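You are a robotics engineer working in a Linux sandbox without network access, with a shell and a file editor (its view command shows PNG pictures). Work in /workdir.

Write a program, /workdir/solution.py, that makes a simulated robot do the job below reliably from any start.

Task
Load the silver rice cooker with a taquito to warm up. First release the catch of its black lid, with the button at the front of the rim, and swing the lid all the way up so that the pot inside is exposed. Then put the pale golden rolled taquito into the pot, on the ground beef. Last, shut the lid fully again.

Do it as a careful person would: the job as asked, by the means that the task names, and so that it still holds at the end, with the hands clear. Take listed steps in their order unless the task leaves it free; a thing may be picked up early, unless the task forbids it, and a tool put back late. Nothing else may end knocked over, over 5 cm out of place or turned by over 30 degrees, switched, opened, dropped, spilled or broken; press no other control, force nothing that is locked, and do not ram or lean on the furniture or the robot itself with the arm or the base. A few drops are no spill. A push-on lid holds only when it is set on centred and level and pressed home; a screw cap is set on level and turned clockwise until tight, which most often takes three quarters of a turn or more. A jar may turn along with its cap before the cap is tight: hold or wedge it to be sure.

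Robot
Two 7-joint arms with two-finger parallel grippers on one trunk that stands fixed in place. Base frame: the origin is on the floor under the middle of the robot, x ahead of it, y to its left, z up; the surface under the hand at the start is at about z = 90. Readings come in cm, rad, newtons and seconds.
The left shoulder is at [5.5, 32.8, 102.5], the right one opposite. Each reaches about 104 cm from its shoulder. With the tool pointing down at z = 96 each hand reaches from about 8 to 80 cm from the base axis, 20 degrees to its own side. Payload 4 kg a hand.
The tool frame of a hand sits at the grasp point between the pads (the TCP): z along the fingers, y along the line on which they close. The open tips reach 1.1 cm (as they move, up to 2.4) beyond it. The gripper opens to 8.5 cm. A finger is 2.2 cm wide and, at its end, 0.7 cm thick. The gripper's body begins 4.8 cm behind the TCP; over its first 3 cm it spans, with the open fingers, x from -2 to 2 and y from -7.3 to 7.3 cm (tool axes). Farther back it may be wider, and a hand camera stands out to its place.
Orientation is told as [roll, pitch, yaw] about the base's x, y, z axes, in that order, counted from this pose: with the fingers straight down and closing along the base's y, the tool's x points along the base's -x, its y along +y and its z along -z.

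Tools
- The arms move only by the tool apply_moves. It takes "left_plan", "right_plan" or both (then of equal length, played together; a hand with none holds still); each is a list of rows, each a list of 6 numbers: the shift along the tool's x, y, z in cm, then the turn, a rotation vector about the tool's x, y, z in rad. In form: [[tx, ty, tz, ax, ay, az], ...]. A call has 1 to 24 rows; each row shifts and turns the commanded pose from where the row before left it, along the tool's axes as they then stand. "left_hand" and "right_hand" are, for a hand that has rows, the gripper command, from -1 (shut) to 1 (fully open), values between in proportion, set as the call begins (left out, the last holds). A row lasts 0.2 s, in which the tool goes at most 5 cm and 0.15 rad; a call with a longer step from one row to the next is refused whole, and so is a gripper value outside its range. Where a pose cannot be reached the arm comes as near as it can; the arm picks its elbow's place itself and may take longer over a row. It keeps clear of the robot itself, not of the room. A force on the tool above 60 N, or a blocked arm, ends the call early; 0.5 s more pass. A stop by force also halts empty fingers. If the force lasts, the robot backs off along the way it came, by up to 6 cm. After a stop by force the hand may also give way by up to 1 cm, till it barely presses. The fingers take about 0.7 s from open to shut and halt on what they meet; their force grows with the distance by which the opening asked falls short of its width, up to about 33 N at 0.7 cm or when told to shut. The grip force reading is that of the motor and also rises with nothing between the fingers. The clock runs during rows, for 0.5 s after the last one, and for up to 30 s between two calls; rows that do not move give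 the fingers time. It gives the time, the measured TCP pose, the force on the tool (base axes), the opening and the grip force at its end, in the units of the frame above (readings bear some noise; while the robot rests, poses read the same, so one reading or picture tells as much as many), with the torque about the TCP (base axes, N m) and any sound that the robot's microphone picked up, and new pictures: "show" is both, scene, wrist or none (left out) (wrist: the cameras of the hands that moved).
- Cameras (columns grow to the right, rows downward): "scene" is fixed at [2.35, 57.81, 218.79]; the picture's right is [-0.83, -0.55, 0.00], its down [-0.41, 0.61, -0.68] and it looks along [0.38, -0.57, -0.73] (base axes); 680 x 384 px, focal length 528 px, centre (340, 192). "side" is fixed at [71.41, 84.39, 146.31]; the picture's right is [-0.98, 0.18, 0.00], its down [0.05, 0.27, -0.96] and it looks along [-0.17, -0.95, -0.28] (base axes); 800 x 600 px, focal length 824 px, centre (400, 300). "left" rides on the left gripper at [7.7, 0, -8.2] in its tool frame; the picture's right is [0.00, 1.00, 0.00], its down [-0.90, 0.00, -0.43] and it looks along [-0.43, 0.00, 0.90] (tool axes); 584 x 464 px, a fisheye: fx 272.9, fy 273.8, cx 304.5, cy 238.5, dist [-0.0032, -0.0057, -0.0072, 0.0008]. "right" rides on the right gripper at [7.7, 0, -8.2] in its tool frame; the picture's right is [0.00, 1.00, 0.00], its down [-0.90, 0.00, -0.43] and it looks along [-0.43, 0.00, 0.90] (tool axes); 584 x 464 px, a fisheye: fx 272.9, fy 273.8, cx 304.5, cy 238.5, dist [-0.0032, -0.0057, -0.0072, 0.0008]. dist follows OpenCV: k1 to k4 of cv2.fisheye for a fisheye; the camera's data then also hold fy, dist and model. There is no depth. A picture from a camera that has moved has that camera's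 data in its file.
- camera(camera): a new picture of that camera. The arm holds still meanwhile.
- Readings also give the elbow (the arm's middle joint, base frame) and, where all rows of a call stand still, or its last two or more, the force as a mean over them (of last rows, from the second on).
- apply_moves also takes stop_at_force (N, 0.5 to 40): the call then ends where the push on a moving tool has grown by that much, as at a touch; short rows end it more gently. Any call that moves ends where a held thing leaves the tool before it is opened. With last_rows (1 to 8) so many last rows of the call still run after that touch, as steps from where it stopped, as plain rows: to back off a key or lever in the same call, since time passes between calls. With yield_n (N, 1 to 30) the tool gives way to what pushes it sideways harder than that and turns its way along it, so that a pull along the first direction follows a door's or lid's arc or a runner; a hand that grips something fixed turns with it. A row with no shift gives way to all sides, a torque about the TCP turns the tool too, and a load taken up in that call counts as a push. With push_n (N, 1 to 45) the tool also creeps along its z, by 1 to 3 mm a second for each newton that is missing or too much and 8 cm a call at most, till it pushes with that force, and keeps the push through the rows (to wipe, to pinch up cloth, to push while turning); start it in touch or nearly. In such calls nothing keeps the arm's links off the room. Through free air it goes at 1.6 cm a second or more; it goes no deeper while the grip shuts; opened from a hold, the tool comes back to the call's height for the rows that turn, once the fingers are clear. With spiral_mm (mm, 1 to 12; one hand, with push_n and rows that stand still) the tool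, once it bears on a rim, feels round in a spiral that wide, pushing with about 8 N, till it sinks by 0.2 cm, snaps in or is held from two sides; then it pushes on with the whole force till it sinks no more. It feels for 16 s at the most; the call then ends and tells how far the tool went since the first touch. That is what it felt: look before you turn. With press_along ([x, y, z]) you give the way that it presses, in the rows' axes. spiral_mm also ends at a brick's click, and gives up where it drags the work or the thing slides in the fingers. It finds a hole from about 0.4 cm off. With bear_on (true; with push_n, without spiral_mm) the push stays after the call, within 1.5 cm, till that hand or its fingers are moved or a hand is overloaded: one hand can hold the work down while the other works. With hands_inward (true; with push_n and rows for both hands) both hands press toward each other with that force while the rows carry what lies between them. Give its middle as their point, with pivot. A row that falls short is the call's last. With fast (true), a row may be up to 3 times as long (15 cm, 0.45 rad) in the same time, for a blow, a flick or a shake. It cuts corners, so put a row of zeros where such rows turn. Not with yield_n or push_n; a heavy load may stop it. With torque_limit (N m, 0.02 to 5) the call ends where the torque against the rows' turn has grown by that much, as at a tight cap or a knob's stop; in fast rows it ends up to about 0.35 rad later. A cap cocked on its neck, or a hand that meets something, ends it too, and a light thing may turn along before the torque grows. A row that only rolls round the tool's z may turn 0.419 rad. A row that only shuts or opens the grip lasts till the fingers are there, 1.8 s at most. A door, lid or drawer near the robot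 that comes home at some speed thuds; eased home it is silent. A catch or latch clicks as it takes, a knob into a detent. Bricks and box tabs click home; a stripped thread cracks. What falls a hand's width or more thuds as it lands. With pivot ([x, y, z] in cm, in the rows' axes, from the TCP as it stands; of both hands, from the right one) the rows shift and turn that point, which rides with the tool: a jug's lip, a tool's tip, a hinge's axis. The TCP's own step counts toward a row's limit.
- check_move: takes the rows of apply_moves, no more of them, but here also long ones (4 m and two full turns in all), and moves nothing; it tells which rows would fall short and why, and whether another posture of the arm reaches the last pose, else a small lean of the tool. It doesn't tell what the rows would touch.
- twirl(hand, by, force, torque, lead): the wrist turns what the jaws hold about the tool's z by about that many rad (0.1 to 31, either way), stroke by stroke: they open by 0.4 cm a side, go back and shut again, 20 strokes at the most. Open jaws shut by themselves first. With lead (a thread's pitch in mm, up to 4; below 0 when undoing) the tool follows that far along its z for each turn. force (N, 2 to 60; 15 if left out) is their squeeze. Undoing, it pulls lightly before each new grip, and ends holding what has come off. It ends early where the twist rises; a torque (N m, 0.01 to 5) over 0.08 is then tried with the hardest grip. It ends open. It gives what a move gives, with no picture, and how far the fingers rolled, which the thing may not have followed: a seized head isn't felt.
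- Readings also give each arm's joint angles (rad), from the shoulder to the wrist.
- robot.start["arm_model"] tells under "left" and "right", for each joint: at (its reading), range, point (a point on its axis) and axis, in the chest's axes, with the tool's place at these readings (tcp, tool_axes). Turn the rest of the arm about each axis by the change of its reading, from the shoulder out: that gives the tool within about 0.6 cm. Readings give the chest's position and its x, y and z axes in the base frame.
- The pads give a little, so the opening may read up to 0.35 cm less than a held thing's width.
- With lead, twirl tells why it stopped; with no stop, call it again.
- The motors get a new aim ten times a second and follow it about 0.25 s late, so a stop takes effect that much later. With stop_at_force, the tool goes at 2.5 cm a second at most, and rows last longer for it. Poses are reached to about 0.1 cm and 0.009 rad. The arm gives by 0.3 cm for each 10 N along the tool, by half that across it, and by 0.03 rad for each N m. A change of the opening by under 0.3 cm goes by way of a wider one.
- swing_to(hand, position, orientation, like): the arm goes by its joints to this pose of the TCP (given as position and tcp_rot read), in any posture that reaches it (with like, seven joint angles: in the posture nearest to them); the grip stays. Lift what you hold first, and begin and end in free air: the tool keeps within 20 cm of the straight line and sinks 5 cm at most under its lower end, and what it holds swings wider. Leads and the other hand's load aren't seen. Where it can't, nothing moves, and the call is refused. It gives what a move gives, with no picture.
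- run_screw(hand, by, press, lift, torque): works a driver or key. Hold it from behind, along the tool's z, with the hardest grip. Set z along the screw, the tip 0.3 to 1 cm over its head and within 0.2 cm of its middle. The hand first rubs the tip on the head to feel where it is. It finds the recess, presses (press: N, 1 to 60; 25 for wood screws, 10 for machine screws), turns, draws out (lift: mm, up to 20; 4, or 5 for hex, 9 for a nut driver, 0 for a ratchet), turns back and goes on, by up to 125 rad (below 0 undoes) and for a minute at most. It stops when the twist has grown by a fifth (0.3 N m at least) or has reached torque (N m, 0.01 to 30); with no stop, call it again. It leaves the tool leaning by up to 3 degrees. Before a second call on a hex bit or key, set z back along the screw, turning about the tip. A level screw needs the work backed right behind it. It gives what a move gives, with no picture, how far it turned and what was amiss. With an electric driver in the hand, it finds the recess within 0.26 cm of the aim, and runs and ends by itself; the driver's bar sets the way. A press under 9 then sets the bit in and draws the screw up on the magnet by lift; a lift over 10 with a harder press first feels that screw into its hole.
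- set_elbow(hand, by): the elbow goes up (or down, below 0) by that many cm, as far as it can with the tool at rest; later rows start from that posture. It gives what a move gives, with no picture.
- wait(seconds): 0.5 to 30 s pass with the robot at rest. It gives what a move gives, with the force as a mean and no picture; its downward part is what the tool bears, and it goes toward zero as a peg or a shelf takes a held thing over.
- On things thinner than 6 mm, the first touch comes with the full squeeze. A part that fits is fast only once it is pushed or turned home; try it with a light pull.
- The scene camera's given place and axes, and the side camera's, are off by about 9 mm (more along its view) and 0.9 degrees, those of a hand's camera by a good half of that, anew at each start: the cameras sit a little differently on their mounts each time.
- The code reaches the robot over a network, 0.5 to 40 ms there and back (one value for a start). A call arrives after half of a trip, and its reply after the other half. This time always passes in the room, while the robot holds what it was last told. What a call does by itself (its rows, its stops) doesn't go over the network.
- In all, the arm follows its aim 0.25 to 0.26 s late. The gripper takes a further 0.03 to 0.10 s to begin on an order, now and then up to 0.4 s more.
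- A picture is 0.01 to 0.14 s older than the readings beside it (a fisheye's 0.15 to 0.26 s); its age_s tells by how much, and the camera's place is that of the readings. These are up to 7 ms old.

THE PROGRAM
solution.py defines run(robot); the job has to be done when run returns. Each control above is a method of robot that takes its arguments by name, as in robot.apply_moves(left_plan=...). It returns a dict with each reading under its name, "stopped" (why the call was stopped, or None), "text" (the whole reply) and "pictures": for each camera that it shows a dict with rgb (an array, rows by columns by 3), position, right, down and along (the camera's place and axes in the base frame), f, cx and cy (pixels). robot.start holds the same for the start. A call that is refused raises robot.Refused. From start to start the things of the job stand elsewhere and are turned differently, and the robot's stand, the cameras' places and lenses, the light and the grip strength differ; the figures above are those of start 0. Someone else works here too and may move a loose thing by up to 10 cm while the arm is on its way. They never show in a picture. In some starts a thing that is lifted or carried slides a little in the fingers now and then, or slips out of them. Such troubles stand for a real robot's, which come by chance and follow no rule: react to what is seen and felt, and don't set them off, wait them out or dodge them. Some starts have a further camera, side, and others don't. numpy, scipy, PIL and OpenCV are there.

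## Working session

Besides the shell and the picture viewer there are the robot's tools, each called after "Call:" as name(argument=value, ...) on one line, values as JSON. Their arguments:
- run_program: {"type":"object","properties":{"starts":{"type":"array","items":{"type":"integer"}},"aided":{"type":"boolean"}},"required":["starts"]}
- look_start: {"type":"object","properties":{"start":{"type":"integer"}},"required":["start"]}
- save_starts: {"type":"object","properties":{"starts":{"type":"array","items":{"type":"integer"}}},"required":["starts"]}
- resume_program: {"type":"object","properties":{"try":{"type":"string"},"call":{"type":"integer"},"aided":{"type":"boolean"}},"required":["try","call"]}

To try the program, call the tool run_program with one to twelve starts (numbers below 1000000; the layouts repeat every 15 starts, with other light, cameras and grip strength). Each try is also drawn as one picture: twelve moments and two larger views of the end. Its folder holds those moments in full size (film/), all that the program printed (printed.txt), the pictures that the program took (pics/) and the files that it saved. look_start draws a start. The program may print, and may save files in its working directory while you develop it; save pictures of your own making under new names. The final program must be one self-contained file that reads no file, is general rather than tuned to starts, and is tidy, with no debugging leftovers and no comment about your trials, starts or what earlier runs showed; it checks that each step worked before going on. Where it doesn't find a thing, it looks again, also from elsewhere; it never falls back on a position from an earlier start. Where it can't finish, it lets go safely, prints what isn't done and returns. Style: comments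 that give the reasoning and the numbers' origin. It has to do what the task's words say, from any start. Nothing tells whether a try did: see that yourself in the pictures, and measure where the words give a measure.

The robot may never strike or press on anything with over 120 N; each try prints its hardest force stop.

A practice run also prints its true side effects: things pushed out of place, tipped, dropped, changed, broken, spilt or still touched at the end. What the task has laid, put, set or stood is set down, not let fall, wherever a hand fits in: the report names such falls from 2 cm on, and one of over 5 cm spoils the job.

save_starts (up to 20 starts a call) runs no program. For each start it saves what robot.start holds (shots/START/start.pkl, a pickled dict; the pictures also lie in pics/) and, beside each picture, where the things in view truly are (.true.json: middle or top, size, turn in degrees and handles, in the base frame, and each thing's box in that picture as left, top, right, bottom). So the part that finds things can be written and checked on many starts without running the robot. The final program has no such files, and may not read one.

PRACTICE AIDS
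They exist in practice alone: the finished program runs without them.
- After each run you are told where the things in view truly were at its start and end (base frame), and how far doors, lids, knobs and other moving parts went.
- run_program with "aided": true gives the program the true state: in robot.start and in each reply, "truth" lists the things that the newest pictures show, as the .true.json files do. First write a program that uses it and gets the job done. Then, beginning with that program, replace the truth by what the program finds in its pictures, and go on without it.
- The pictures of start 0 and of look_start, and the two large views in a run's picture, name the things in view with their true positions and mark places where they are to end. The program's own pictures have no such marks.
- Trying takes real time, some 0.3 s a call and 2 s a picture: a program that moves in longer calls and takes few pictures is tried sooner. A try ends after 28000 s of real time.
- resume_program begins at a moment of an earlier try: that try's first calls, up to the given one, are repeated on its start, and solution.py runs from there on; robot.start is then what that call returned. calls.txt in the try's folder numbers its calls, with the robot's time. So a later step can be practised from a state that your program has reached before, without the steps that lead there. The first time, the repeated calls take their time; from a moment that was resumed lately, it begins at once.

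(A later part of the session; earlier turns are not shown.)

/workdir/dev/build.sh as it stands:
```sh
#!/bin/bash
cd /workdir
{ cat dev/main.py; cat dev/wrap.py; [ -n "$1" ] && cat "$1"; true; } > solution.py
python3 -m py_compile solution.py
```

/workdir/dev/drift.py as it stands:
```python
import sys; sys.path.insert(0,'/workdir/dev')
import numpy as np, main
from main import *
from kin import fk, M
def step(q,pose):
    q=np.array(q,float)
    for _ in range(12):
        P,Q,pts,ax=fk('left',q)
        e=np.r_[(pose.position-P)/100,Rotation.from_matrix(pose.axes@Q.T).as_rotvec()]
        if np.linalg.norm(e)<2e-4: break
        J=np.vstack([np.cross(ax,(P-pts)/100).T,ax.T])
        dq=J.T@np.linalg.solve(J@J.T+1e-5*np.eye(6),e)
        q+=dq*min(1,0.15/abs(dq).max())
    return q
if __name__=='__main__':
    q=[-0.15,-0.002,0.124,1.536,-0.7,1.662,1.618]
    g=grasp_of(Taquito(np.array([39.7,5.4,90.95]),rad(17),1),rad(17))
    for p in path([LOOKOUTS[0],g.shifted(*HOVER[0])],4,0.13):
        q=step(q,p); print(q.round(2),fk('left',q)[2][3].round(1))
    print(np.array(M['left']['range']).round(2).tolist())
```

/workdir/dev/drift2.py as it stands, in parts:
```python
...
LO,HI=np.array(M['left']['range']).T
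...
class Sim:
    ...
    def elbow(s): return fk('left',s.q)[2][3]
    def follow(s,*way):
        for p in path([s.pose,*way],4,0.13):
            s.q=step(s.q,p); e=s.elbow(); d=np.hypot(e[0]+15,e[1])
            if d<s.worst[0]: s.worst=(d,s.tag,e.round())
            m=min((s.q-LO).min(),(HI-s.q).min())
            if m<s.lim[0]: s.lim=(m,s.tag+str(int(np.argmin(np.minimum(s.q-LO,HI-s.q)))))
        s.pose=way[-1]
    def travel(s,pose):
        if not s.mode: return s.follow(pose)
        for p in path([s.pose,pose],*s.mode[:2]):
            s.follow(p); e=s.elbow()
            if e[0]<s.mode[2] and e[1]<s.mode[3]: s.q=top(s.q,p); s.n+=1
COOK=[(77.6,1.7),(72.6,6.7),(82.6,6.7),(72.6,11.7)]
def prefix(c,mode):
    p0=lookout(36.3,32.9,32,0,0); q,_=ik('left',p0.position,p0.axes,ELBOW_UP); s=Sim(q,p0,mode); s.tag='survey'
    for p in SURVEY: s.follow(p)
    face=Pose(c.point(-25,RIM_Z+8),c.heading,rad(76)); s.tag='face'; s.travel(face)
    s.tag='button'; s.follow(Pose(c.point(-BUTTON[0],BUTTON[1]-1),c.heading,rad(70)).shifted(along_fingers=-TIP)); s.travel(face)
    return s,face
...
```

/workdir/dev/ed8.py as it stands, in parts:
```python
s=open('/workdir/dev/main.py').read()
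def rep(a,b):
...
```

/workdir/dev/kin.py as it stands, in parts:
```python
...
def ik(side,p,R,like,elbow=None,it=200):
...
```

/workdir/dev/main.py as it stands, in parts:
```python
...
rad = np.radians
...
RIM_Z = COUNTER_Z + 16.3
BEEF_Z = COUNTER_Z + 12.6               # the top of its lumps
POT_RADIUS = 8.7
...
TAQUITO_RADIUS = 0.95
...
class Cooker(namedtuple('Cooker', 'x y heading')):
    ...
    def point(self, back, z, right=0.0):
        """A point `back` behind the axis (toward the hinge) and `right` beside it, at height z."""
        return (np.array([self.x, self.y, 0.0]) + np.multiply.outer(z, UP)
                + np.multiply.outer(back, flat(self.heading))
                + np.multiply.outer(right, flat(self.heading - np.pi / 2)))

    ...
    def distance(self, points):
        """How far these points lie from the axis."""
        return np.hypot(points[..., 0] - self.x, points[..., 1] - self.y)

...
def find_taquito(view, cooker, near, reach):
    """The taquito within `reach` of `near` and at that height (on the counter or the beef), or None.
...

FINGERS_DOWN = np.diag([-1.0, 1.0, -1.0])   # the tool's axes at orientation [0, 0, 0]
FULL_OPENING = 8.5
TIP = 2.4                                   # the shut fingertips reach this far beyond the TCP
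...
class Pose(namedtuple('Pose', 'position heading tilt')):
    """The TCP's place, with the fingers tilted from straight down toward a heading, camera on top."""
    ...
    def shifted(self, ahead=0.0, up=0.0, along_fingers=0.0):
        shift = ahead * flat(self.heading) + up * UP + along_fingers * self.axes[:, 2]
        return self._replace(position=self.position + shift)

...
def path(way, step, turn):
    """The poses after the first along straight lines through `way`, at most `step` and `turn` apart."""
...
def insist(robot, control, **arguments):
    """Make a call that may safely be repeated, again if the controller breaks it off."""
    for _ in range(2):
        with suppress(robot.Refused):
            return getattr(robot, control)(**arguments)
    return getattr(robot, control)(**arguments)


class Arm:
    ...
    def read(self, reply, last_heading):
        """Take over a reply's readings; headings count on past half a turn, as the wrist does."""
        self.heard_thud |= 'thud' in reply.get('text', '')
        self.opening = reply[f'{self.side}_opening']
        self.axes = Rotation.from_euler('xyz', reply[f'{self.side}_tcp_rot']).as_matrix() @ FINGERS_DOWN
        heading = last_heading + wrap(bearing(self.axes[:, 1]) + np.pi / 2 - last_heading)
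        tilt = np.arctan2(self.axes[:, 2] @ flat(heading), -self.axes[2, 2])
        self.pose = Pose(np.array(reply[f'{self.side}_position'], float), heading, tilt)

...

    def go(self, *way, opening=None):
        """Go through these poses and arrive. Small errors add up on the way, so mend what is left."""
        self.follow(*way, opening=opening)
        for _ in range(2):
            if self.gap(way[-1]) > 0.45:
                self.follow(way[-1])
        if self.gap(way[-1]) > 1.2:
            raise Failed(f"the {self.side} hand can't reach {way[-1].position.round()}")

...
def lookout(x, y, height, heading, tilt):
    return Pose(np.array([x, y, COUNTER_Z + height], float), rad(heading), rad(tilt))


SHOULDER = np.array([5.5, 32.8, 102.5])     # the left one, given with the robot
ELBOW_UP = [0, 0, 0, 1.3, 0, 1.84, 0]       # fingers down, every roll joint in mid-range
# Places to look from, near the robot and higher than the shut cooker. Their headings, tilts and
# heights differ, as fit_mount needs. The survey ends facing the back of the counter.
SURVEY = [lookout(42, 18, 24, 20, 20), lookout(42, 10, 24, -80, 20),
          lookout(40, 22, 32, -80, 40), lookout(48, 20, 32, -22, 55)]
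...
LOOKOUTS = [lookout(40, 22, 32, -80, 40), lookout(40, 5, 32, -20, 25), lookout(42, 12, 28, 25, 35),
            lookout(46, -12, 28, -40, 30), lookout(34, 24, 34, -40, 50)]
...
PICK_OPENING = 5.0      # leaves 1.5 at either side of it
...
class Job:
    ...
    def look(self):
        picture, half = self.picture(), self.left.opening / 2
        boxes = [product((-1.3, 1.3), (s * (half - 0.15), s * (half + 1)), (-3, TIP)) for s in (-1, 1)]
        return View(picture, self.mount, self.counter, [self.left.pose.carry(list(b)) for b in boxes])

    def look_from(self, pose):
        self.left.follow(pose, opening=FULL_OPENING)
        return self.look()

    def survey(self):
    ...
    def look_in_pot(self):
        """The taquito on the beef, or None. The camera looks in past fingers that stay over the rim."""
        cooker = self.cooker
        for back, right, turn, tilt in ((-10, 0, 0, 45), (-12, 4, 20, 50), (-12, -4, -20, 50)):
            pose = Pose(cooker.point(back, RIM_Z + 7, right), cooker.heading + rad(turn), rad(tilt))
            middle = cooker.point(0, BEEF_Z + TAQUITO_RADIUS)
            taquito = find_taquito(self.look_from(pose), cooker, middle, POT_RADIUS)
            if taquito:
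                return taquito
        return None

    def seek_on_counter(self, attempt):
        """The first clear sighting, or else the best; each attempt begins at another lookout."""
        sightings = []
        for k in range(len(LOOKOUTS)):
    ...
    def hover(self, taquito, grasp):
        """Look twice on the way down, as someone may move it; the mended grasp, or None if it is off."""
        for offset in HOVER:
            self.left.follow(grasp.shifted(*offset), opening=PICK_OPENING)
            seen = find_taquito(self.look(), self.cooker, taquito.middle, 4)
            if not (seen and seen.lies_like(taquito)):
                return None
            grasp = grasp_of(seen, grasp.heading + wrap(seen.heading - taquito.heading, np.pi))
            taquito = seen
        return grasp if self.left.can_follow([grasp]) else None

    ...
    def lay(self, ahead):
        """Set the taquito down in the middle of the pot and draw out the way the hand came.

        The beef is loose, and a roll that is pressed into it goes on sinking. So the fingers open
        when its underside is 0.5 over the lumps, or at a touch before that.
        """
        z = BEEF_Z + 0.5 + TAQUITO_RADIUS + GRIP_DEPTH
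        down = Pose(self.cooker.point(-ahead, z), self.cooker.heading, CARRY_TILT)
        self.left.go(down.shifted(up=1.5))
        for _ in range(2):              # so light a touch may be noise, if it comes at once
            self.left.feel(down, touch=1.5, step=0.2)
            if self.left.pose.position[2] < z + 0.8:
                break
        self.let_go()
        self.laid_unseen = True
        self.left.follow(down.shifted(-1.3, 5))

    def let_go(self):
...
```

Call:
resume_program(try="034_start81215", call=29)

```text
start 81215: the program ran to its end; ended at 59 s after 11 calls; force stops 0; side effects: none; picture: runs/041_start81215/film.png
truly, at the start (base frame, cm): rice cooker lid middle [77.6, 6.7, 108.1], turned to 1.2 degrees (shut 0.0, open 91.0); taquito middle [39.7, 5.4, 90.9], turned 17.0 degrees; black air fryer plug middle [54.0, -53.8, 106.2], turned -180.0 degrees; cooking spoon middle [65.5, -26.5, 91.5], turned 68.0 degrees; small bowl middle [57.0, 54.5, 92.0], turned -90.0 degrees; lid release button middle [68.5, 13.0, 102.8], slid to -0.0 (shut 0.0, open 0.4); packet drawer middle [44.6, -33.9, 74.2], slid to 0.0 (shut 0.0, open 34.0); potato wedge bag middle [70.8, 32.1, 92.0]
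truly, at the end (base frame, cm): rice cooker lid middle [88.5, -0.7, 116.6], turned to 91.0 degrees (shut 0.0, open 91.0); taquito middle [39.7, 5.4, 90.9], turned 17.0 degrees; inner pot middle [77.5, 6.8, 99.8], turned -124.0 degrees; linen drawer middle [44.6, 8.4, 74.2], slid to 0.0 (shut 0.0, open 34.0); black air fryer plug middle [54.0, -53.8, 106.2], turned -180.0 degrees; lid release button middle [68.5, 13.0, 102.8], slid to -0.0 (shut 0.0, open 0.4); rice cooker middle [78.0, 6.4, 98.2], turned -124.0 degrees; cooking spoon middle [65.5, -26.5, 91.5], turned 68.0 degrees; potato wedge bag middle [70.8, 32.1, 92.0]
truly, parts that move: rice cooker lid turns from 0 (shut) to 91 (open) degrees: 1.2 at the start, 1.2 to 91 on the way, 91 at the end; lid release button slides from 0 (shut) to 4 (open) mm: -0 at the start, -0 to 3 on the way, -0 at the end; packet drawer slides from 0 (shut) to 340 (open) mm: 0 at the start, 0 to 0 on the way, 0 at the end; linen drawer slides from 0 (shut) to 340 (open) mm: 0 at the start, 0 to 0 on the way, 0 at the end; orange air fryer heat dial turns from 0 (shut) to 240 (open) degrees: 0 at the start, 0 to 0 on the way, 0 at the end; orange air fryer timer dial turns from 0 (shut) to 240 (open) degrees: 0 at the start, 0 to 0 on the way, 0 at the end
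start 47.5 tcp [39.85, 21.79, 122.1] [0.002, 0.7, 1.753] elbow [5.73, 33.47, 144.75] q [-0.15, -0.002, 0.124, 1.536, -0.7, 1.662, 1.618] None
  refused 100 100 is not a number from -40 to 40
  set_elbow 30 48.3 tcp [39.85, 21.79, 122.1] [0.002, 0.7, 1.753] elbow [5.73, 33.47, 144.75] q [-0.15, -0.002, 0.124, 1.536, -0.7, 1.662, 1.618] None
      []
  set_elbow 10 49.1 tcp [39.85, 21.79, 122.1] [0.002, 0.7, 1.753] elbow [5.73, 33.47, 144.75] q [-0.15, -0.002, 0.124, 1.536, -0.7, 1.662, 1.618] None
      []
  50.2 tcp [39.26, 18.73, 118.17] [-0.002, 0.691, 2.088] elbow [-1.75, 32.48, 143.8] q [-0.119, -0.185, 0.005, 1.815, -0.661, 1.278, 1.299] None
  51.4 tcp [38.79, 14.79, 114.35] [0.002, 0.686, 2.426] elbow [-7.03, 30.84, 142.39] q [-0.194, -0.312, -0.307, 2.002, -0.585, 0.916, 0.827] None
  52.5 tcp [38.28, 11.63, 110.49] [-0.003, 0.679, 2.761] elbow [-9.87, 25.57, 140.58] q [-0.485, -0.421, -0.787, 2.075, -0.468, 0.717, 0.271] None
  set_elbow 30 54.9 tcp [38.27, 11.54, 110.44] [-0.002, 0.679, 2.76] elbow [-4.08, 36.99, 143.23] q [0.318, -0.251, -0.339, 2.086, 0.169, 0.646, -0.393] None
      []
  56.5 tcp [37.81, 8.02, 106.58] [0.002, 0.669, 3.103] elbow [5.55, 33.66, 144.55] q [0.099, -0.002, -0.965, 2.023, 0.75, 0.887, -1.447] None
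  57.8 tcp [37.02, 4.35, 102.62] [-0.002, 0.672, -2.843] elbow [19.0, 26.02, 141.62] q [0.532, 0.368, -0.901, 1.866, 0.986, 1.347, -2.107] None
  58.7 tcp [37.02, 4.71, 96.27] [0.002, 0.658, -2.848] elbow [21.59, 23.56, 140.57] q [0.581, 0.456, -0.84, 1.988, 1.084, 1.236, -2.276] None
```

```bash
cd /workdir; cp dev/main.py solution.py; nproc; time OMP_NUM_THREADS=1 timeout 560 python3 dev/drift2.py "[(12,0.4,8,30),(10,0.3,8,30),(12,0.4,12,30)]" 160
```

```text
2
(12, 0.4, 8, 30) clearance pct [15.2 23.2 29.5 30. ] <14: 0 <20: 4 of 160 raises 0.6 limit hits Counter({'down3': 6, 'hover2': 5, 'face23': 3, 'face22': 3, 'carry2': 1}) pot elbow y [11. 28. 49.]
     15.2 ('hover', array([ -9.,  14., 137.])) [ 36. -17.] 9
     17.9 ('hover', array([-14.,  18., 136.])) [35.  2.] -12
     19.0 ('hover', array([ -9.,  18., 139.])) [ 33. -25.] 21
(10, 0.3, 8, 30) clearance pct [18.4 25.1 29.7 30. ] <14: 0 <20: 1 of 160 raises 0.6 limit hits Counter({'down3': 6, 'hover2': 3, 'face23': 3, 'face22': 3, 'carry2': 1, 'carry3': 1}) pot elbow y [12. 28. 49.]
     18.4 ('hover', array([ -6.,  16., 139.])) [ 34. -28.] 18
     21.3 ('hover', array([ -8.,  20., 140.])) [ 36. -17.] 9
     21.5 ('hover', array([ -7.,  20., 140.])) [ 36. -15.] 18
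(12, 0.4, 12, 30) clearance pct [15.2 23.2 29.5 30. ] <14: 0 <20: 4 of 160 raises 1.0 limit hits Counter({'down3': 6, 'hover2': 5, 'face23': 3, 'face22': 3, 'carry2': 1}) pot elbow y [11. 28. 49.]
     15.2 ('hover', array([ -9.,  14., 137.])) [ 36. -17.] 9
     17.9 ('hover', array([-14.,  18., 136.])) [35.  2.] -12
     19.0 ('hover', array([ -9.,  18., 139.])) [ 33. -25.] 21
real	0m29.482s
user	0m57.050s
sys	0m0.128s
```

```bash
cd /workdir; ls runs/040_start1018 runs/040_start1018/pics; cat runs/040_start1018/printed.txt | head -40; cat dev/z4.py; cat dev/kin.py
```

```text
runs/040_start1018:
calls.txt
film
film.png
pics
printed.txt
solution.py

runs/040_start1018/pics:
066_left.json
066_left.png
070_left.json
070_left.png
080_left.json
080_left.png
086_left.json
086_left.png
090_left.json
090_left.png
096_left.json
096_left.png
099_left.json
099_left.png
103_left.json
103_left.png
107_left.json
107_left.png
110_left.json
110_left.png
114_left.json
114_left.png
116_left.json
116_left.png
120_left.json
120_left.png
122_left.json
122_left.png
125_left.json
125_left.png
128_left.json
128_left.png
132_left.json
132_left.png
134_left.json
134_left.png
138_left.json
138_left.png
exit a2.4:46 w1.0:42 w1.1:1 [(' lid', [93.5, -0.7, 116.6], None, 91.0), ('uito', [82.3, 6.6, 103.6], 12, None)]
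look -17 a2.0:1 w1.0:1 [(' lid', [93.5, -0.7, 116.6], None, 91.0), ('uito', [82.3, 6.6, 103.6], 12, None)]
look -13 a1.0:23 w1.0:48 w1.1:44 w1.0:49 w1.1:46 w1.0:50 w1.0:13 w1.1:1 [(' lid', [93.5, -0.7, 116.6], None, 91.0), ('uito', [82.3, 6.6, 103.5], 12, None)]
look -10 a1.6:43 w1.1:47 w1.0:30 w1.1:1 [(' lid', [93.5, -0.7, 116.6], None, 91.0), ('uito', [82.3, 6.6, 103.5], 12, None)]
face a2.3:34 w1.0:1 [(' lid', [93.5, -0.7, 116.6], None, 91.0), ('uito', [82.3, 6.6, 103.5], 13, None)]
behind a1.6:1 s6.9:1 a1.7:1 a3.6:1 [(' lid', [93.5, -0.7, 116.6], None, 91.0), ('uito', [82.3, 6.6, 103.5], 13, None)]
near a1.6:1 [(' lid', [93.5, -0.7, 116.6], None, 91.0), ('uito', [82.3, 6.6, 103.5], 13, None)]
push 0.5 cm/s to 87 a5.4:31 a1.2:46 [(' lid', [92.3, 0.0, 116.8], None, 83.9), ('uito', [82.3, 6.6, 103.4], 12, None)]
   rest w1.1:42 w1.0:13 w1.0:1 [(' lid', [92.4, 0.0, 116.8], None, 84.0), ('uito', [82.3, 6.6, 103.4], 12, None)]
push 0.5 cm/s to 83 a3.2:38 [(' lid', [91.7, 0.5, 116.8], None, 80.1), ('uito', [82.3, 6.6, 103.4], 12, None)]
   rest w1.1:44 w1.1:30 w1.0:1 [(' lid', [91.7, 0.5, 116.8], None, 80.0), ('uito', [82.3, 6.6, 103.4], 12, None)]
push 0.5 cm/s to 79 a3.2:38 [(' lid', [91.0, 0.9, 116.8], None, 75.6), ('uito', [82.3, 6.6, 103.3], 12, None)]
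   rest w1.1:12 w1.0:2 [(' lid', [91.0, 0.9, 116.8], None, 75.6), ('uito', [82.3, 6.6, 103.3], 12, None)]
push 1.25 cm/s to 69 a3.0:39 [(' lid', [89.5, 2.0, 116.5], None, 66.1), ('uito', [82.3, 6.6, 103.3], 12, None)]
   rest w1.1:17 w1.1:1 [(' lid', [89.5, 2.0, 116.5], None, 66.1), ('uito', [82.3, 6.6, 103.3], 12, None)]
push 2.5 cm/s to 49 a3.0:44 [(' lid', [86.6, 4.0, 115.1], None, 46.5), ('uito', [82.4, 6.6, 103.3], 12, None)]
   rest w1.1:46 w1.0:44 w1.0:1 [(' lid', [86.6, 4.0, 115.1], None, 46.4), ('uito', [82.4, 6.6, 103.3], 12, None)]
push 5.0 cm/s to 8 a3.0:52 [(' lid', [82.8, 6.6, 109.0], None, 6.3), ('uito', [82.4, 6.6, 103.2], 12, None)]
   rest w1.1:11 w1.1:1 [(' lid', [82.8, 6.6, 109.1], None, 6.4), ('uito', [82.4, 6.6, 103.2], 12, None)]


import time as _tm
def run(robot):
    last = [robot.start['clock']]; line = []
    class R:
        Refused = robot.Refused; start = robot.start
        def __getattr__(s, k):
            def g(**kw):
                t = _tm.time(); r = getattr(robot, k)(**kw)
                if 'clock' in r and k != 'camera':
                    d = r['clock'] - last[0]; last[0] = r['clock']
                    line.append(f"{k[0]}{d:.1f}:{(_tm.time()-t)/d:.0f}")
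                    if 'heard' in r['text']: line.append([l for l in r['text'].split('\n') if 'heard' in l][0])
                return r
            return g
    def say(tag, cam='scene'):
        r = robot.camera(camera=cam)
        print(tag, ' '.join(line), [(x['name'][-4:], x['centre'], x.get('tilt'), x.get('now')) for x in r.get('truth') or [] if x['name'] in ('taquito', 'rice cooker lid')]); line.clear()
    job = Job(R()); c = job.cooker = Cooker(82.65, 6.75, -0.5945); left, right = job.left, job.right
    def rest(n=8):
        for _ in range(n):
            left.settle()
            if int(line[-1].split(':')[1]) < 5: break
    face = Pose(c.point(-25, RIM_Z + 8), c.heading, rad(76))
    left.follow(left.pose.shifted(-1.3, 5), Pose(c.point(-25, RIM_Z + 8), c.heading, rad(55))); rest(); say('exit', 'left')
    for back, up, tilt in ((-17, 10, 50), (-13, 9, 48), (-10, 7, 45)):
        left.follow(Pose(c.point(back, RIM_Z + up), c.heading, rad(tilt)), opening=FULL_OPENING); rest(); say(f'look {back}', 'left')
    left.follow(face); rest(); say('face', 'left')
    right.grip(0)
    behind = LID_THICKNESS + 3
    right.swing(job.tips_at(LID_UP, -10, 14), like=[0.4, 0.5, 0.7, 1.8, -2.1, 1.3, 2.1])
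    right.go(job.tips_at(LID_UP, -10, 14), job.tips_at(LID_UP, behind, 13))
    right.feel(job.tips_at(LID_UP, behind), touch=6, step=2); say('behind', 'left')
    right.follow(job.tips_at(LID_UP, LID_THICKNESS + 1.5), step=0.3); say('near', 'left')
    a = 91
    for step in (0.1, 0.1, 0.1, 0.25, 0.5, 1.0):
        a -= np.degrees(step * 12 / 17)
        right.follow(job.tips_at(rad(a), LID_THICKNESS), step=step); say(f'push {step*5} cm/s to {a:.0f}', 'left'); rest(); say('   rest', 'left')
import numpy as np,pickle
from scipy.spatial.transform import Rotation as Rot
st=pickle.load(open('/workdir/shots/0/start.pkl','rb')); M=st['arm_model']; CH=np.array([0,0,102.48])
def fk(side,q):
    m=M[side]; R=np.eye(3); t=np.zeros(3); pts=[];ax=[]
    for i in range(7):
        p=np.array(m['point'][i]);a=np.array(m['axis'][i]);a=a/np.linalg.norm(a)
        pts.append(R@p+t+CH); ax.append(R@a)
        Ri=Rot.from_rotvec(a*(q[i]-m['at'][i])).as_matrix()
        t=R@(p-Ri@p)+t; R=R@Ri
    return R@np.array(m['tcp'])+t+CH, R@np.array(m['tool_axes']).T, np.array(pts), np.array(ax)
if __name__=='__main__':
    for q in ([0.216, 0.85, -0.483, 0.637, 0.293, 1.134, 0.119],[-0.452, 0.707, -0.923, 2.049, 0.079, -0.515, 0.534],[0]*7):
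        p,R,pts,ax=fk('left',q); print(p.round(2),R.round(2),pts.round(1),ax.round(2),sep='\n')
    p,R,pts,ax=fk('right',[0]*7); print(p.round(2),R.round(2),pts.round(1),ax.round(2),sep='\n')
def ik(side,p,R,like,elbow=None,it=200):
    from scipy.optimize import least_squares
    like=np.array(like,float); lo,hi=np.array(M[side]['range']).T
    def res(q):
        P,Q,pts,ax=fk(side,q)
        r=[*(P-p),*(20*Rot.from_matrix(Q@R.T).as_rotvec()),*(0.02*(q-like))]
        if elbow is not None: r.append(0.1*(pts[3][1]-elbow))
        return r
    s=least_squares(res,np.clip(like,lo+1e-3,hi-1e-3),bounds=(lo,hi))
    return s.x,np.linalg.norm(s.fun[:6])
```

```bash
cd /workdir; time OMP_NUM_THREADS=1 timeout 560 python3 dev/drift2.py "[(10,0.3,8,30),(8,0.25,8,30),(8,0.25,12,32),(7.9,0.259,10,30)]" 1000
```

```text
(10, 0.3, 8, 30) clearance pct [17.4 23.6 29.7 30. ] <14: 0 <20: 7 of 1000 raises 0.7 limit hits Counter({'down3': 50, 'face22': 21, 'hover2': 17, 'face20': 11, 'face23': 9, 'carry2': 4, 'hover3': 3, 'down2': 2, 'look3': 2, 'carry3': 1, 'pot6': 1, 'face24': 1, 'pot4': 1}) pot elbow y [ 8. 28. 49.]
     17.4 ('carry', array([  2.,   4., 133.])) [33. 20.] -90
     17.5 ('hover', array([ -6.,  15., 139.])) [ 37. -20.] -3
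     17.9 ('hover', array([ -6.,  15., 139.])) [ 37. -10.] -16
(8, 0.25, 8, 30) clearance pct [17.4 25.2 30.  30. ] <14: 0 <20: 2 of 1000 raises 0.7 limit hits Counter({'down3': 52, 'face22': 20, 'hover2': 11, 'face23': 8, 'face20': 7, 'carry2': 4, 'hover3': 4, 'down2': 3, 'look3': 1, 'pot6': 1, 'face24': 1, 'pot4': 1}) pot elbow y [ 8. 28. 49.]
     17.4 ('carry', array([  2.,   4., 133.])) [33. 20.] -90
     19.6 ('down', array([-17.,  20., 135.])) [25. 21.] -40
     20.4 ('down', array([  5.,   1., 130.])) [ 31. -25.] 11
(8, 0.25, 12, 32) clearance pct [19.7 27.3 30.  30. ] <14: 0 <20: 1 of 1000 raises 3.1 limit hits Counter({'down3': 57, 'face23': 8, 'face20': 4, 'carry2': 4, 'face22': 4, 'hover3': 3, 'hover2': 3, 'pot0': 2, 'pot4': 2, 'look3': 1, 'down2': 1, 'pot6': 1, 'face24': 1}) pot elbow y [12. 27. 48.]
     19.7 ('down', array([-17.,  20., 135.])) [25. 21.] -40
     21.5 ('down', array([  5.,   8., 136.])) [ 31. -18.] 5
     21.6 ('hover', array([  5.,   7., 136.])) [ 32. -21.] -3
(7.9, 0.259, 10, 30) clearance pct [19.7 24.7 30.  30. ] <14: 0 <20: 1 of 1000 raises 1.0 limit hits Counter({'down3': 51, 'face22': 22, 'hover2': 11, 'face23': 9, 'face20': 5, 'carry2': 3, 'down2': 3, 'hover3': 3, 'look3': 1, 'pot6': 1, 'face24': 1, 'pot4': 1}) pot elbow y [12. 28. 49.]
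     19.7 ('down', array([-17.,  20., 135.])) [25. 21.] -40
     20.4 ('down', array([  5.,   1., 130.])) [ 31. -25.] 11
     20.8 ('hover', array([  6.,   3., 132.])) [ 31. -24.] 11
real	4m1.524s
user	7m57.457s
sys	0m0.158s
```

View /workdir/runs/040_start1018/pics/070_left.png

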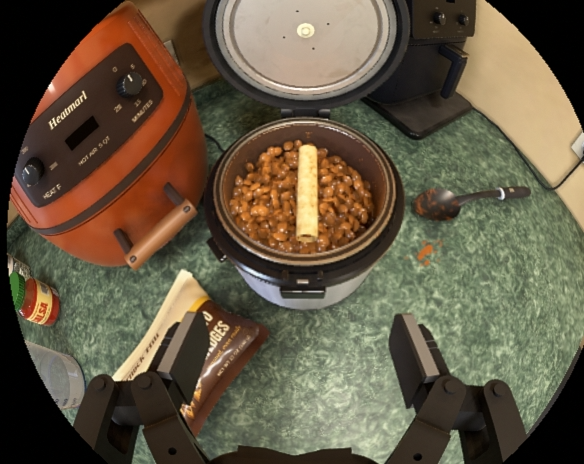

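```bash
cd /workdir; cp dev/main.py dev/main_v3.py; cat > dev/ed9.py <<'EOF'
s = open('/workdir/dev/main.py').read()
def rep(a, b):
    global s
    assert s.count(a) == 1, (s.count(a), a)
    s = s.replace(a, b)

rep("""        self.opening = reply[f'{self.side}_opening']
""", """        self.opening, self.elbow = reply[f'{self.side}_opening'], reply[f'{self.side}_elbow']
""")
rep("""    def go(self, *way, opening=None):
""", """    def travel(self, pose, opening):
        \"\"\"Go a long way through free air, in stages, with the elbow kept up.

        As the hand turns, the elbow tends to fall toward the robot's middle, where the forearm
        would meet its head. So it is raised once it is inside the shoulder and hardly ahead of it.
        \"\"\"
        for stage in path([self.pose, pose], 8, 0.25):
            self.follow(stage, opening=opening)
            if abs(self.elbow[1]) < SHOULDER[1] - 3 and self.elbow[0] < SHOULDER[0] + 5:
                self.read(insist(self.robot, 'set_elbow', hand=self.side, by=30), self.pose.heading)

    def go(self, *way, opening=None):
""")
rep("""SHOULDER = np.array([5.5, 32.8, 102.5])     # the left one, given with the robot
""", "")
rep("""FINGERS_DOWN = np.diag([-1.0, 1.0, -1.0])   # the tool's axes at orientation [0, 0, 0]
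""", """SHOULDER = np.array([5.5, 32.8, 102.5])     # the left one, given with the robot
FINGERS_DOWN = np.diag([-1.0, 1.0, -1.0])   # the tool's axes at orientation [0, 0, 0]
""")
rep("""        self.left.follow(pose, opening=FULL_OPENING)
        return self.look()
""", """        self.left.travel(pose, FULL_OPENING)
        return self.look()
""")
rep("""            self.left.follow(pose, opening=FULL_OPENING)
            pictures.append""", """            self.left.travel(pose, FULL_OPENING)
            pictures.append""")
rep("""            self.left.follow(grasp.shifted(*offset), opening=PICK_OPENING)
""", """            self.left.travel(grasp.shifted(*offset), PICK_OPENING)
""")
rep('''        """The taquito on the beef, or None. The camera looks in past fingers that stay over the rim."""
        cooker = self.cooker
        for back, right, turn, tilt in ((-10, 0, 0, 45), (-12, 4, 20, 50), (-12, -4, -20, 50)):
            pose = Pose(cooker.point(back, RIM_Z + 7, right), cooker.heading + rad(turn), rad(tilt))
            middle = cooker.point(0, BEEF_Z + TAQUITO_RADIUS)
            taquito = find_taquito(self.look_from(pose), cooker, middle, POT_RADIUS)
            if taquito:
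                return taquito
        return None
''', '''        """The taquito on the beef, or None. The camera looks in past fingers that stay over the rim."""
        cooker, middle = self.cooker, self.cooker.point(0, BEEF_Z + TAQUITO_RADIUS)

        def seen_from(back, up, right, turn, tilt):
            pose = Pose(cooker.point(back, RIM_Z + up, right), cooker.heading + rad(turn), rad(tilt))
            return find_taquito(self.look_from(pose), cooker, middle, POT_RADIUS)

        # From well back the rim hides 1 cm of the beef, so that look only serves for the middle.
        taquito = seen_from(-17, 10, 0, 0, 50)
        if taquito and cooker.distance(taquito.middle) < 1.5:
            return taquito
        return seen_from(-10, 7, 0, 0, 45) or seen_from(-12, 7, 4, 20, 50) or seen_from(-12, 7, -4, -20, 50)
''')
rep("""        self.left.follow(down.shifted(-1.3, 5))
""", """        self.left.follow(down.shifted(-1.3, 5), down.shifted(-15, 10))
""")
open('/workdir/dev/main.py', 'w').write(s)
EOF
python3 dev/ed9.py && awk 'length > 110 {print FILENAME": "FNR": "length}' dev/main.py; python3 -m pyflakes dev/main.py 2>&1 | head; sed -i "s/for p in SURVEY: s.follow(p)/for p in SURVEY: s.travel(p)/" dev/drift2.py; OMP_NUM_THREADS=1 python3 dev/drift2.py "[(8,0.25,10.5,29.8)]" 600; bash dev/build.sh
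```

```text
python3.13: No module named pyflakes
(8, 0.25, 10.5, 29.8) clearance pct [17.1 24.6 30.  30. ] <14: 0 <20: 6 of 600 raises 2.5 limit hits Counter({'down3': 37, 'down0': 27, 'pot0': 22, 'carry0': 18, 'look0': 16, 'hover0': 11, 'face20': 7, 'hover2': 5, 'face23': 5, 'hover3': 4, 'look3': 3, 'look2': 1, 'pot6': 1, 'carry2': 1}) pot elbow y [ 9. 27. 48.]
     17.1 ('carry', array([ -0.,   9., 136.])) [32. 11.] -107
     17.9 ('carry', array([ -1.,  11., 138.])) [36. 11.] -59
     19.2 ('carry', array([  2.,   8., 136.])) [41. 24.] -38
```

```bash
cd /workdir; sed -i "s/if e\[0\]<s.mode\[2\] and e\[1\]<s.mode\[3\]:/if (np.hypot(e[0]+s.mode[3],e[1])<s.mode[2] if len(s.mode)==5 else e[0]<s.mode[2] and e[1]<s.mode[3]):/" dev/drift2.py; time OMP_NUM_THREADS=1 timeout 570 python3 dev/drift2.py "[(8,0.25,8,30),(8,0.25,5.5,30),(8,0.25,5.5,32.8),(8,0.25,33,15,0),(8,0.25,36,15,0),(8,0.25,28,0,0),(8,0.25,30,0,0)]" 600
```

```text
(8, 0.25, 8, 30) clearance pct [16.9 23.9 29.7 30. ] <14: 0 <20: 7 of 600 raises 1.9 limit hits Counter({'down3': 37, 'down0': 27, 'pot0': 22, 'carry0': 18, 'look0': 16, 'hover0': 11, 'face20': 7, 'hover2': 5, 'face23': 5, 'hover3': 4, 'look3': 3, 'look2': 1, 'pot6': 1, 'carry2': 1}) pot elbow y [ 9. 27. 48.]
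     16.9 ('carry', array([  0.,   7., 135.])) [25.  8.] -120
     17.1 ('carry', array([ -0.,   9., 136.])) [32. 11.] -107
     17.9 ('carry', array([ -1.,  11., 138.])) [36. 11.] -59
(8, 0.25, 5.5, 30) clearance pct [16.9 23.1 29.2 30. ] <14: 0 <20: 11 of 600 raises 1.5 limit hits Counter({'down3': 37, 'down0': 28, 'pot0': 22, 'carry0': 18, 'look0': 16, 'hover0': 11, 'face20': 7, 'hover2': 5, 'face23': 5, 'look3': 3, 'hover3': 3, 'look2': 1, 'pot6': 1}) pot elbow y [ 8. 27. 48.]
     16.9 ('carry', array([  0.,   7., 135.])) [25.  8.] -120
     17.1 ('carry', array([ -0.,   9., 136.])) [32. 11.] -107
     17.4 ('carry', array([  2.,   4., 133.])) [33. 20.] -90
(8, 0.25, 5.5, 32.8) clearance pct [16.9 23.3 29.8 30.9] <14: 0 <20: 10 of 600 raises 5.1 limit hits Counter({'down3': 37, 'down0': 28, 'carry0': 21, 'pot0': 20, 'look0': 15, 'hover0': 11, 'face23': 5, 'look3': 3, 'hover3': 2, 'hover2': 2, 'face20': 1, 'pot6': 1}) pot elbow y [ 8. 27. 48.]
     16.9 ('carry', array([  0.,   7., 135.])) [25.  8.] -120
     17.1 ('carry', array([ -0.,   9., 136.])) [32. 11.] -107
     17.4 ('carry', array([  2.,   4., 133.])) [33. 20.] -90
(8, 0.25, 33, 15, 0) clearance pct [16.9 24.  30.9 30.9] <14: 0 <20: 6 of 600 raises 2.8 limit hits Counter({'down3': 38, 'down0': 27, 'pot0': 23, 'carry0': 17, 'look0': 16, 'hover0': 11, 'face23': 6, 'face20': 5, 'hover3': 3, 'hover2': 2, 'look3': 2, 'pot6': 1, 'carry2': 1}) pot elbow y [ 9. 27. 48.]
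     16.9 ('carry', array([  0.,   7., 135.])) [25.  8.] -120
     17.1 ('carry', array([ -0.,   9., 136.])) [32. 11.] -107
     17.9 ('carry', array([ -1.,  11., 138.])) [36. 11.] -59
(8, 0.25, 36, 15, 0) clearance pct [17.9 24.8 30.9 30.9] <14: 0 <20: 4 of 600 raises 6.1 limit hits Counter({'down3': 37, 'down0': 27, 'pot0': 20, 'carry0': 20, 'look0': 15, 'hover0': 11, 'face23': 6, 'hover3': 3, 'hover2': 2, 'look3': 2, 'face20': 1, 'pot6': 1, 'carry2': 1}) pot elbow y [ 9. 27. 48.]
     17.9 ('carry', array([ -1.,  11., 138.])) [36. 11.] -59
     19.2 ('carry', array([  2.,   8., 136.])) [41. 24.] -38
     19.4 ('carry', array([  1.,  11., 138.])) [43. 19.] -64
(8, 0.25, 28, 0, 0) clearance pct [14.4 20.1 26.6 30. ] <14: 0 <20: 29 of 600 raises 1.7 limit hits Counter({'down3': 33, 'face22': 15, 'hover2': 12, 'face20': 6, 'face23': 6, 'carry2': 4, 'hover3': 4, 'look2': 1, 'look3': 1, 'down2': 1, 'pot6': 1}) pot elbow y [14. 27. 48.]
     14.4 ('down', array([-19.,  14., 130.])) [28. 21.] 0
     15.5 ('look', array([-21.,  14., 129.])) [26.  9.] -1
     15.8 ('hover', array([-24.,  13., 124.])) [26. 11.] 18
(8, 0.25, 30, 0, 0) clearance pct [17.1 23.  30.  30. ] <14: 0 <20: 8 of 600 raises 4.2 limit hits Counter({'down3': 37, 'down0': 27, 'pot0': 22, 'carry0': 17, 'look0': 16, 'hover0': 11, 'face20': 7, 'face23': 6, 'hover2': 5, 'hover3': 4, 'look3': 2, 'carry2': 2, 'look2': 1, 'pot6': 1}) pot elbow y [ 9. 26. 48.]
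     17.1 ('down', array([-21.,  16., 129.])) [26. 19.] 18
     17.9 ('carry', array([ -1.,  11., 138.])) [36. 11.] -59
     18.3 ('hover', array([-20.,  18., 132.])) [25. 25.] 62
real	5m9.242s
user	10m3.176s
sys	0m0.221s
```

```bash
cd /workdir; python3 - <<'EOF'
s = open('/workdir/dev/main.py').read()
a = """            self.left.travel(pose, FULL_OPENING)
            pictures.append"""
assert s.count(a) == 1
s = s.replace(a, """            self.left.follow(pose, opening=FULL_OPENING)
            pictures.append""")
open('/workdir/dev/main.py', 'w').write(s)
EOF
sed -i "s/for p in SURVEY: s.travel(p)/for p in SURVEY: s.follow(p)/" dev/drift2.py
OMP_NUM_THREADS=1 python3 dev/drift2.py "[(8,0.25,10.5,29.8)]" 1000
cat > /tmp/sv.py <<'EOF'
import sys; sys.path.insert(0,'/workdir/dev')
from drift2 import *
p0=lookout(36.3,32.9,32,0,0); q,_=ik('left',p0.position,p0.axes,ELBOW_UP); s=Sim(q,p0,(8,0.25,10.5,29.8))
for p in SURVEY+LOOKOUTS: s.follow(p); print(s.elbow().round(),s.q.round(2),s.worst[0],s.lim)
for p in SURVEY[-1:]+LOOKOUTS+LOOKOUTS: s.travel(p); print(s.elbow().round(),s.q.round(2),s.worst[0],s.lim,s.n)
print(LO,HI)
EOF
OMP_NUM_THREADS=1 python3 /tmp/sv.py; bash dev/build.sh
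```

```text
(8, 0.25, 10.5, 29.8) clearance pct [19.6 24.9 29.9 30. ] <14: 0 <20: 1 of 1000 raises 1.1 limit hits Counter({'down3': 52, 'face22': 21, 'hover2': 11, 'face20': 11, 'face23': 8, 'carry2': 6, 'hover3': 4, 'down2': 2, 'look3': 1, 'pot6': 1, 'face24': 1, 'pot4': 1}) pot elbow y [12. 28. 49.]
     19.6 ('down', array([-17.,  20., 135.])) [25. 21.] -40
     20.4 ('down', array([  5.,   1., 130.])) [ 31. -25.] 11
     20.8 ('hover', array([  6.,   3., 132.])) [ 31. -24.] 11
[  7.  33. 145.] [ 0.28  0.03 -0.35  1.59  0.3   1.33 -1.02] 38.794511216007116 (np.float64(0.32396437153464785), '5')
[ 11.  33. 144.] [ 0.16  0.13 -0.22  1.48 -0.27  1.35  1.05] 38.794511216007116 (np.float64(0.32396437153464785), '5')
[  6.  34. 145.] [-0.23  0.01  0.05  1.53 -0.7   1.67  1.63] 38.794511216007116 (np.float64(0.32396437153464785), '5')
[ -7.  29. 142.] [-0.35 -0.32 -0.34  1.96 -0.69  0.66  0.74] 29.997005859118676 (np.float64(0.32396437153464785), '5')
[  6.  34. 145.] [-0.17  0.    0.11  1.53 -0.7   1.67  1.63] 29.997005859118676 (np.float64(0.32396437153464785), '5')
[  8.  34. 145.] [ 0.1   0.06 -0.78  1.35  0.26  1.37 -0.52] 29.997005859118676 (np.float64(0.32396437153464785), '5')
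[ 11.  32. 144.] [ 0.28  0.13 -0.78  1.5   0.7   1.5  -1.53] 29.997005859118676 (np.float64(0.32396437153464785), '5')
[ 24.  27. 140.] [ 0.34  0.49 -1.02  1.14  0.68  1.27 -0.55] 29.997005859118676 (np.float64(0.32396437153464785), '5')
[-13.  29. 140.] [-0.25 -0.49  0.13  1.92 -0.71  1.29  1.13] 28.344527144071446 (np.float64(0.32396437153464785), '5')
[ -6.  34. 143.] [ 0.08 -0.3  -0.07  1.96 -0.4   0.57  0.47] 28.251759918145506 (np.float64(0.32396437153464785), '5') 2
[  6.  34. 145.] [ 0.38 -0.01  0.65  1.54 -0.69  1.66  1.63] 28.251759918145506 (np.float64(0.32396437153464785), '5') 2
[  7.  33. 145.] [ 0.59  0.03 -0.24  1.36  0.21  1.36 -0.48] 28.251759918145506 (np.float64(0.32396437153464785), '5') 2
[  9.  31. 144.] [ 0.7   0.09 -0.28  1.52  0.63  1.46 -1.47] 28.251759918145506 (np.float64(0.32396437153464785), '5') 2
[ 19.  25. 142.] [ 0.6   0.37 -0.47  1.15  0.34  1.17 -0.36] 28.251759918145506 (np.float64(0.32396437153464785), '5') 2
[-15.  40. 138.] [ 0.29 -0.56  0.31  1.93 -0.43  1.09  0.8 ] 28.251759918145506 (np.float64(0.32396437153464785), '5') 2
[  6.  34. 145.] [ 0.73 -0.03  1.    1.55 -0.67  1.65  1.62] 28.251759918145506 (np.float64(0.32396437153464785), '5') 2
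[  7.  33. 145.] [ 0.82  0.03 -0.    1.37  0.2   1.36 -0.48] 28.251759918145506 (np.float64(0.32396437153464785), '5') 2
[  9.  31. 144.] [ 0.91  0.08 -0.05  1.52  0.61  1.45 -1.45] 28.251759918145506 (np.float64(0.32396437153464785), '5') 2
[ 17.  24. 142.] [ 0.75  0.34 -0.22  1.15  0.21  1.15 -0.28] 28.251759918145506 (np.float64(0.32396437153464785), '5') 3
[-14.  46. 137.] [ 0.55 -0.61  0.37  1.93 -0.23  1.02  0.58] 28.251759918145506 (np.float64(0.32396437153464785), '5') 3
[-3.05433 -2.19911 -3.05433  0.03491 -3.05433 -2.04204 -3.05433] [3.05433 2.19911 3.05433 2.53073 3.05433 2.04204 3.05433]
```

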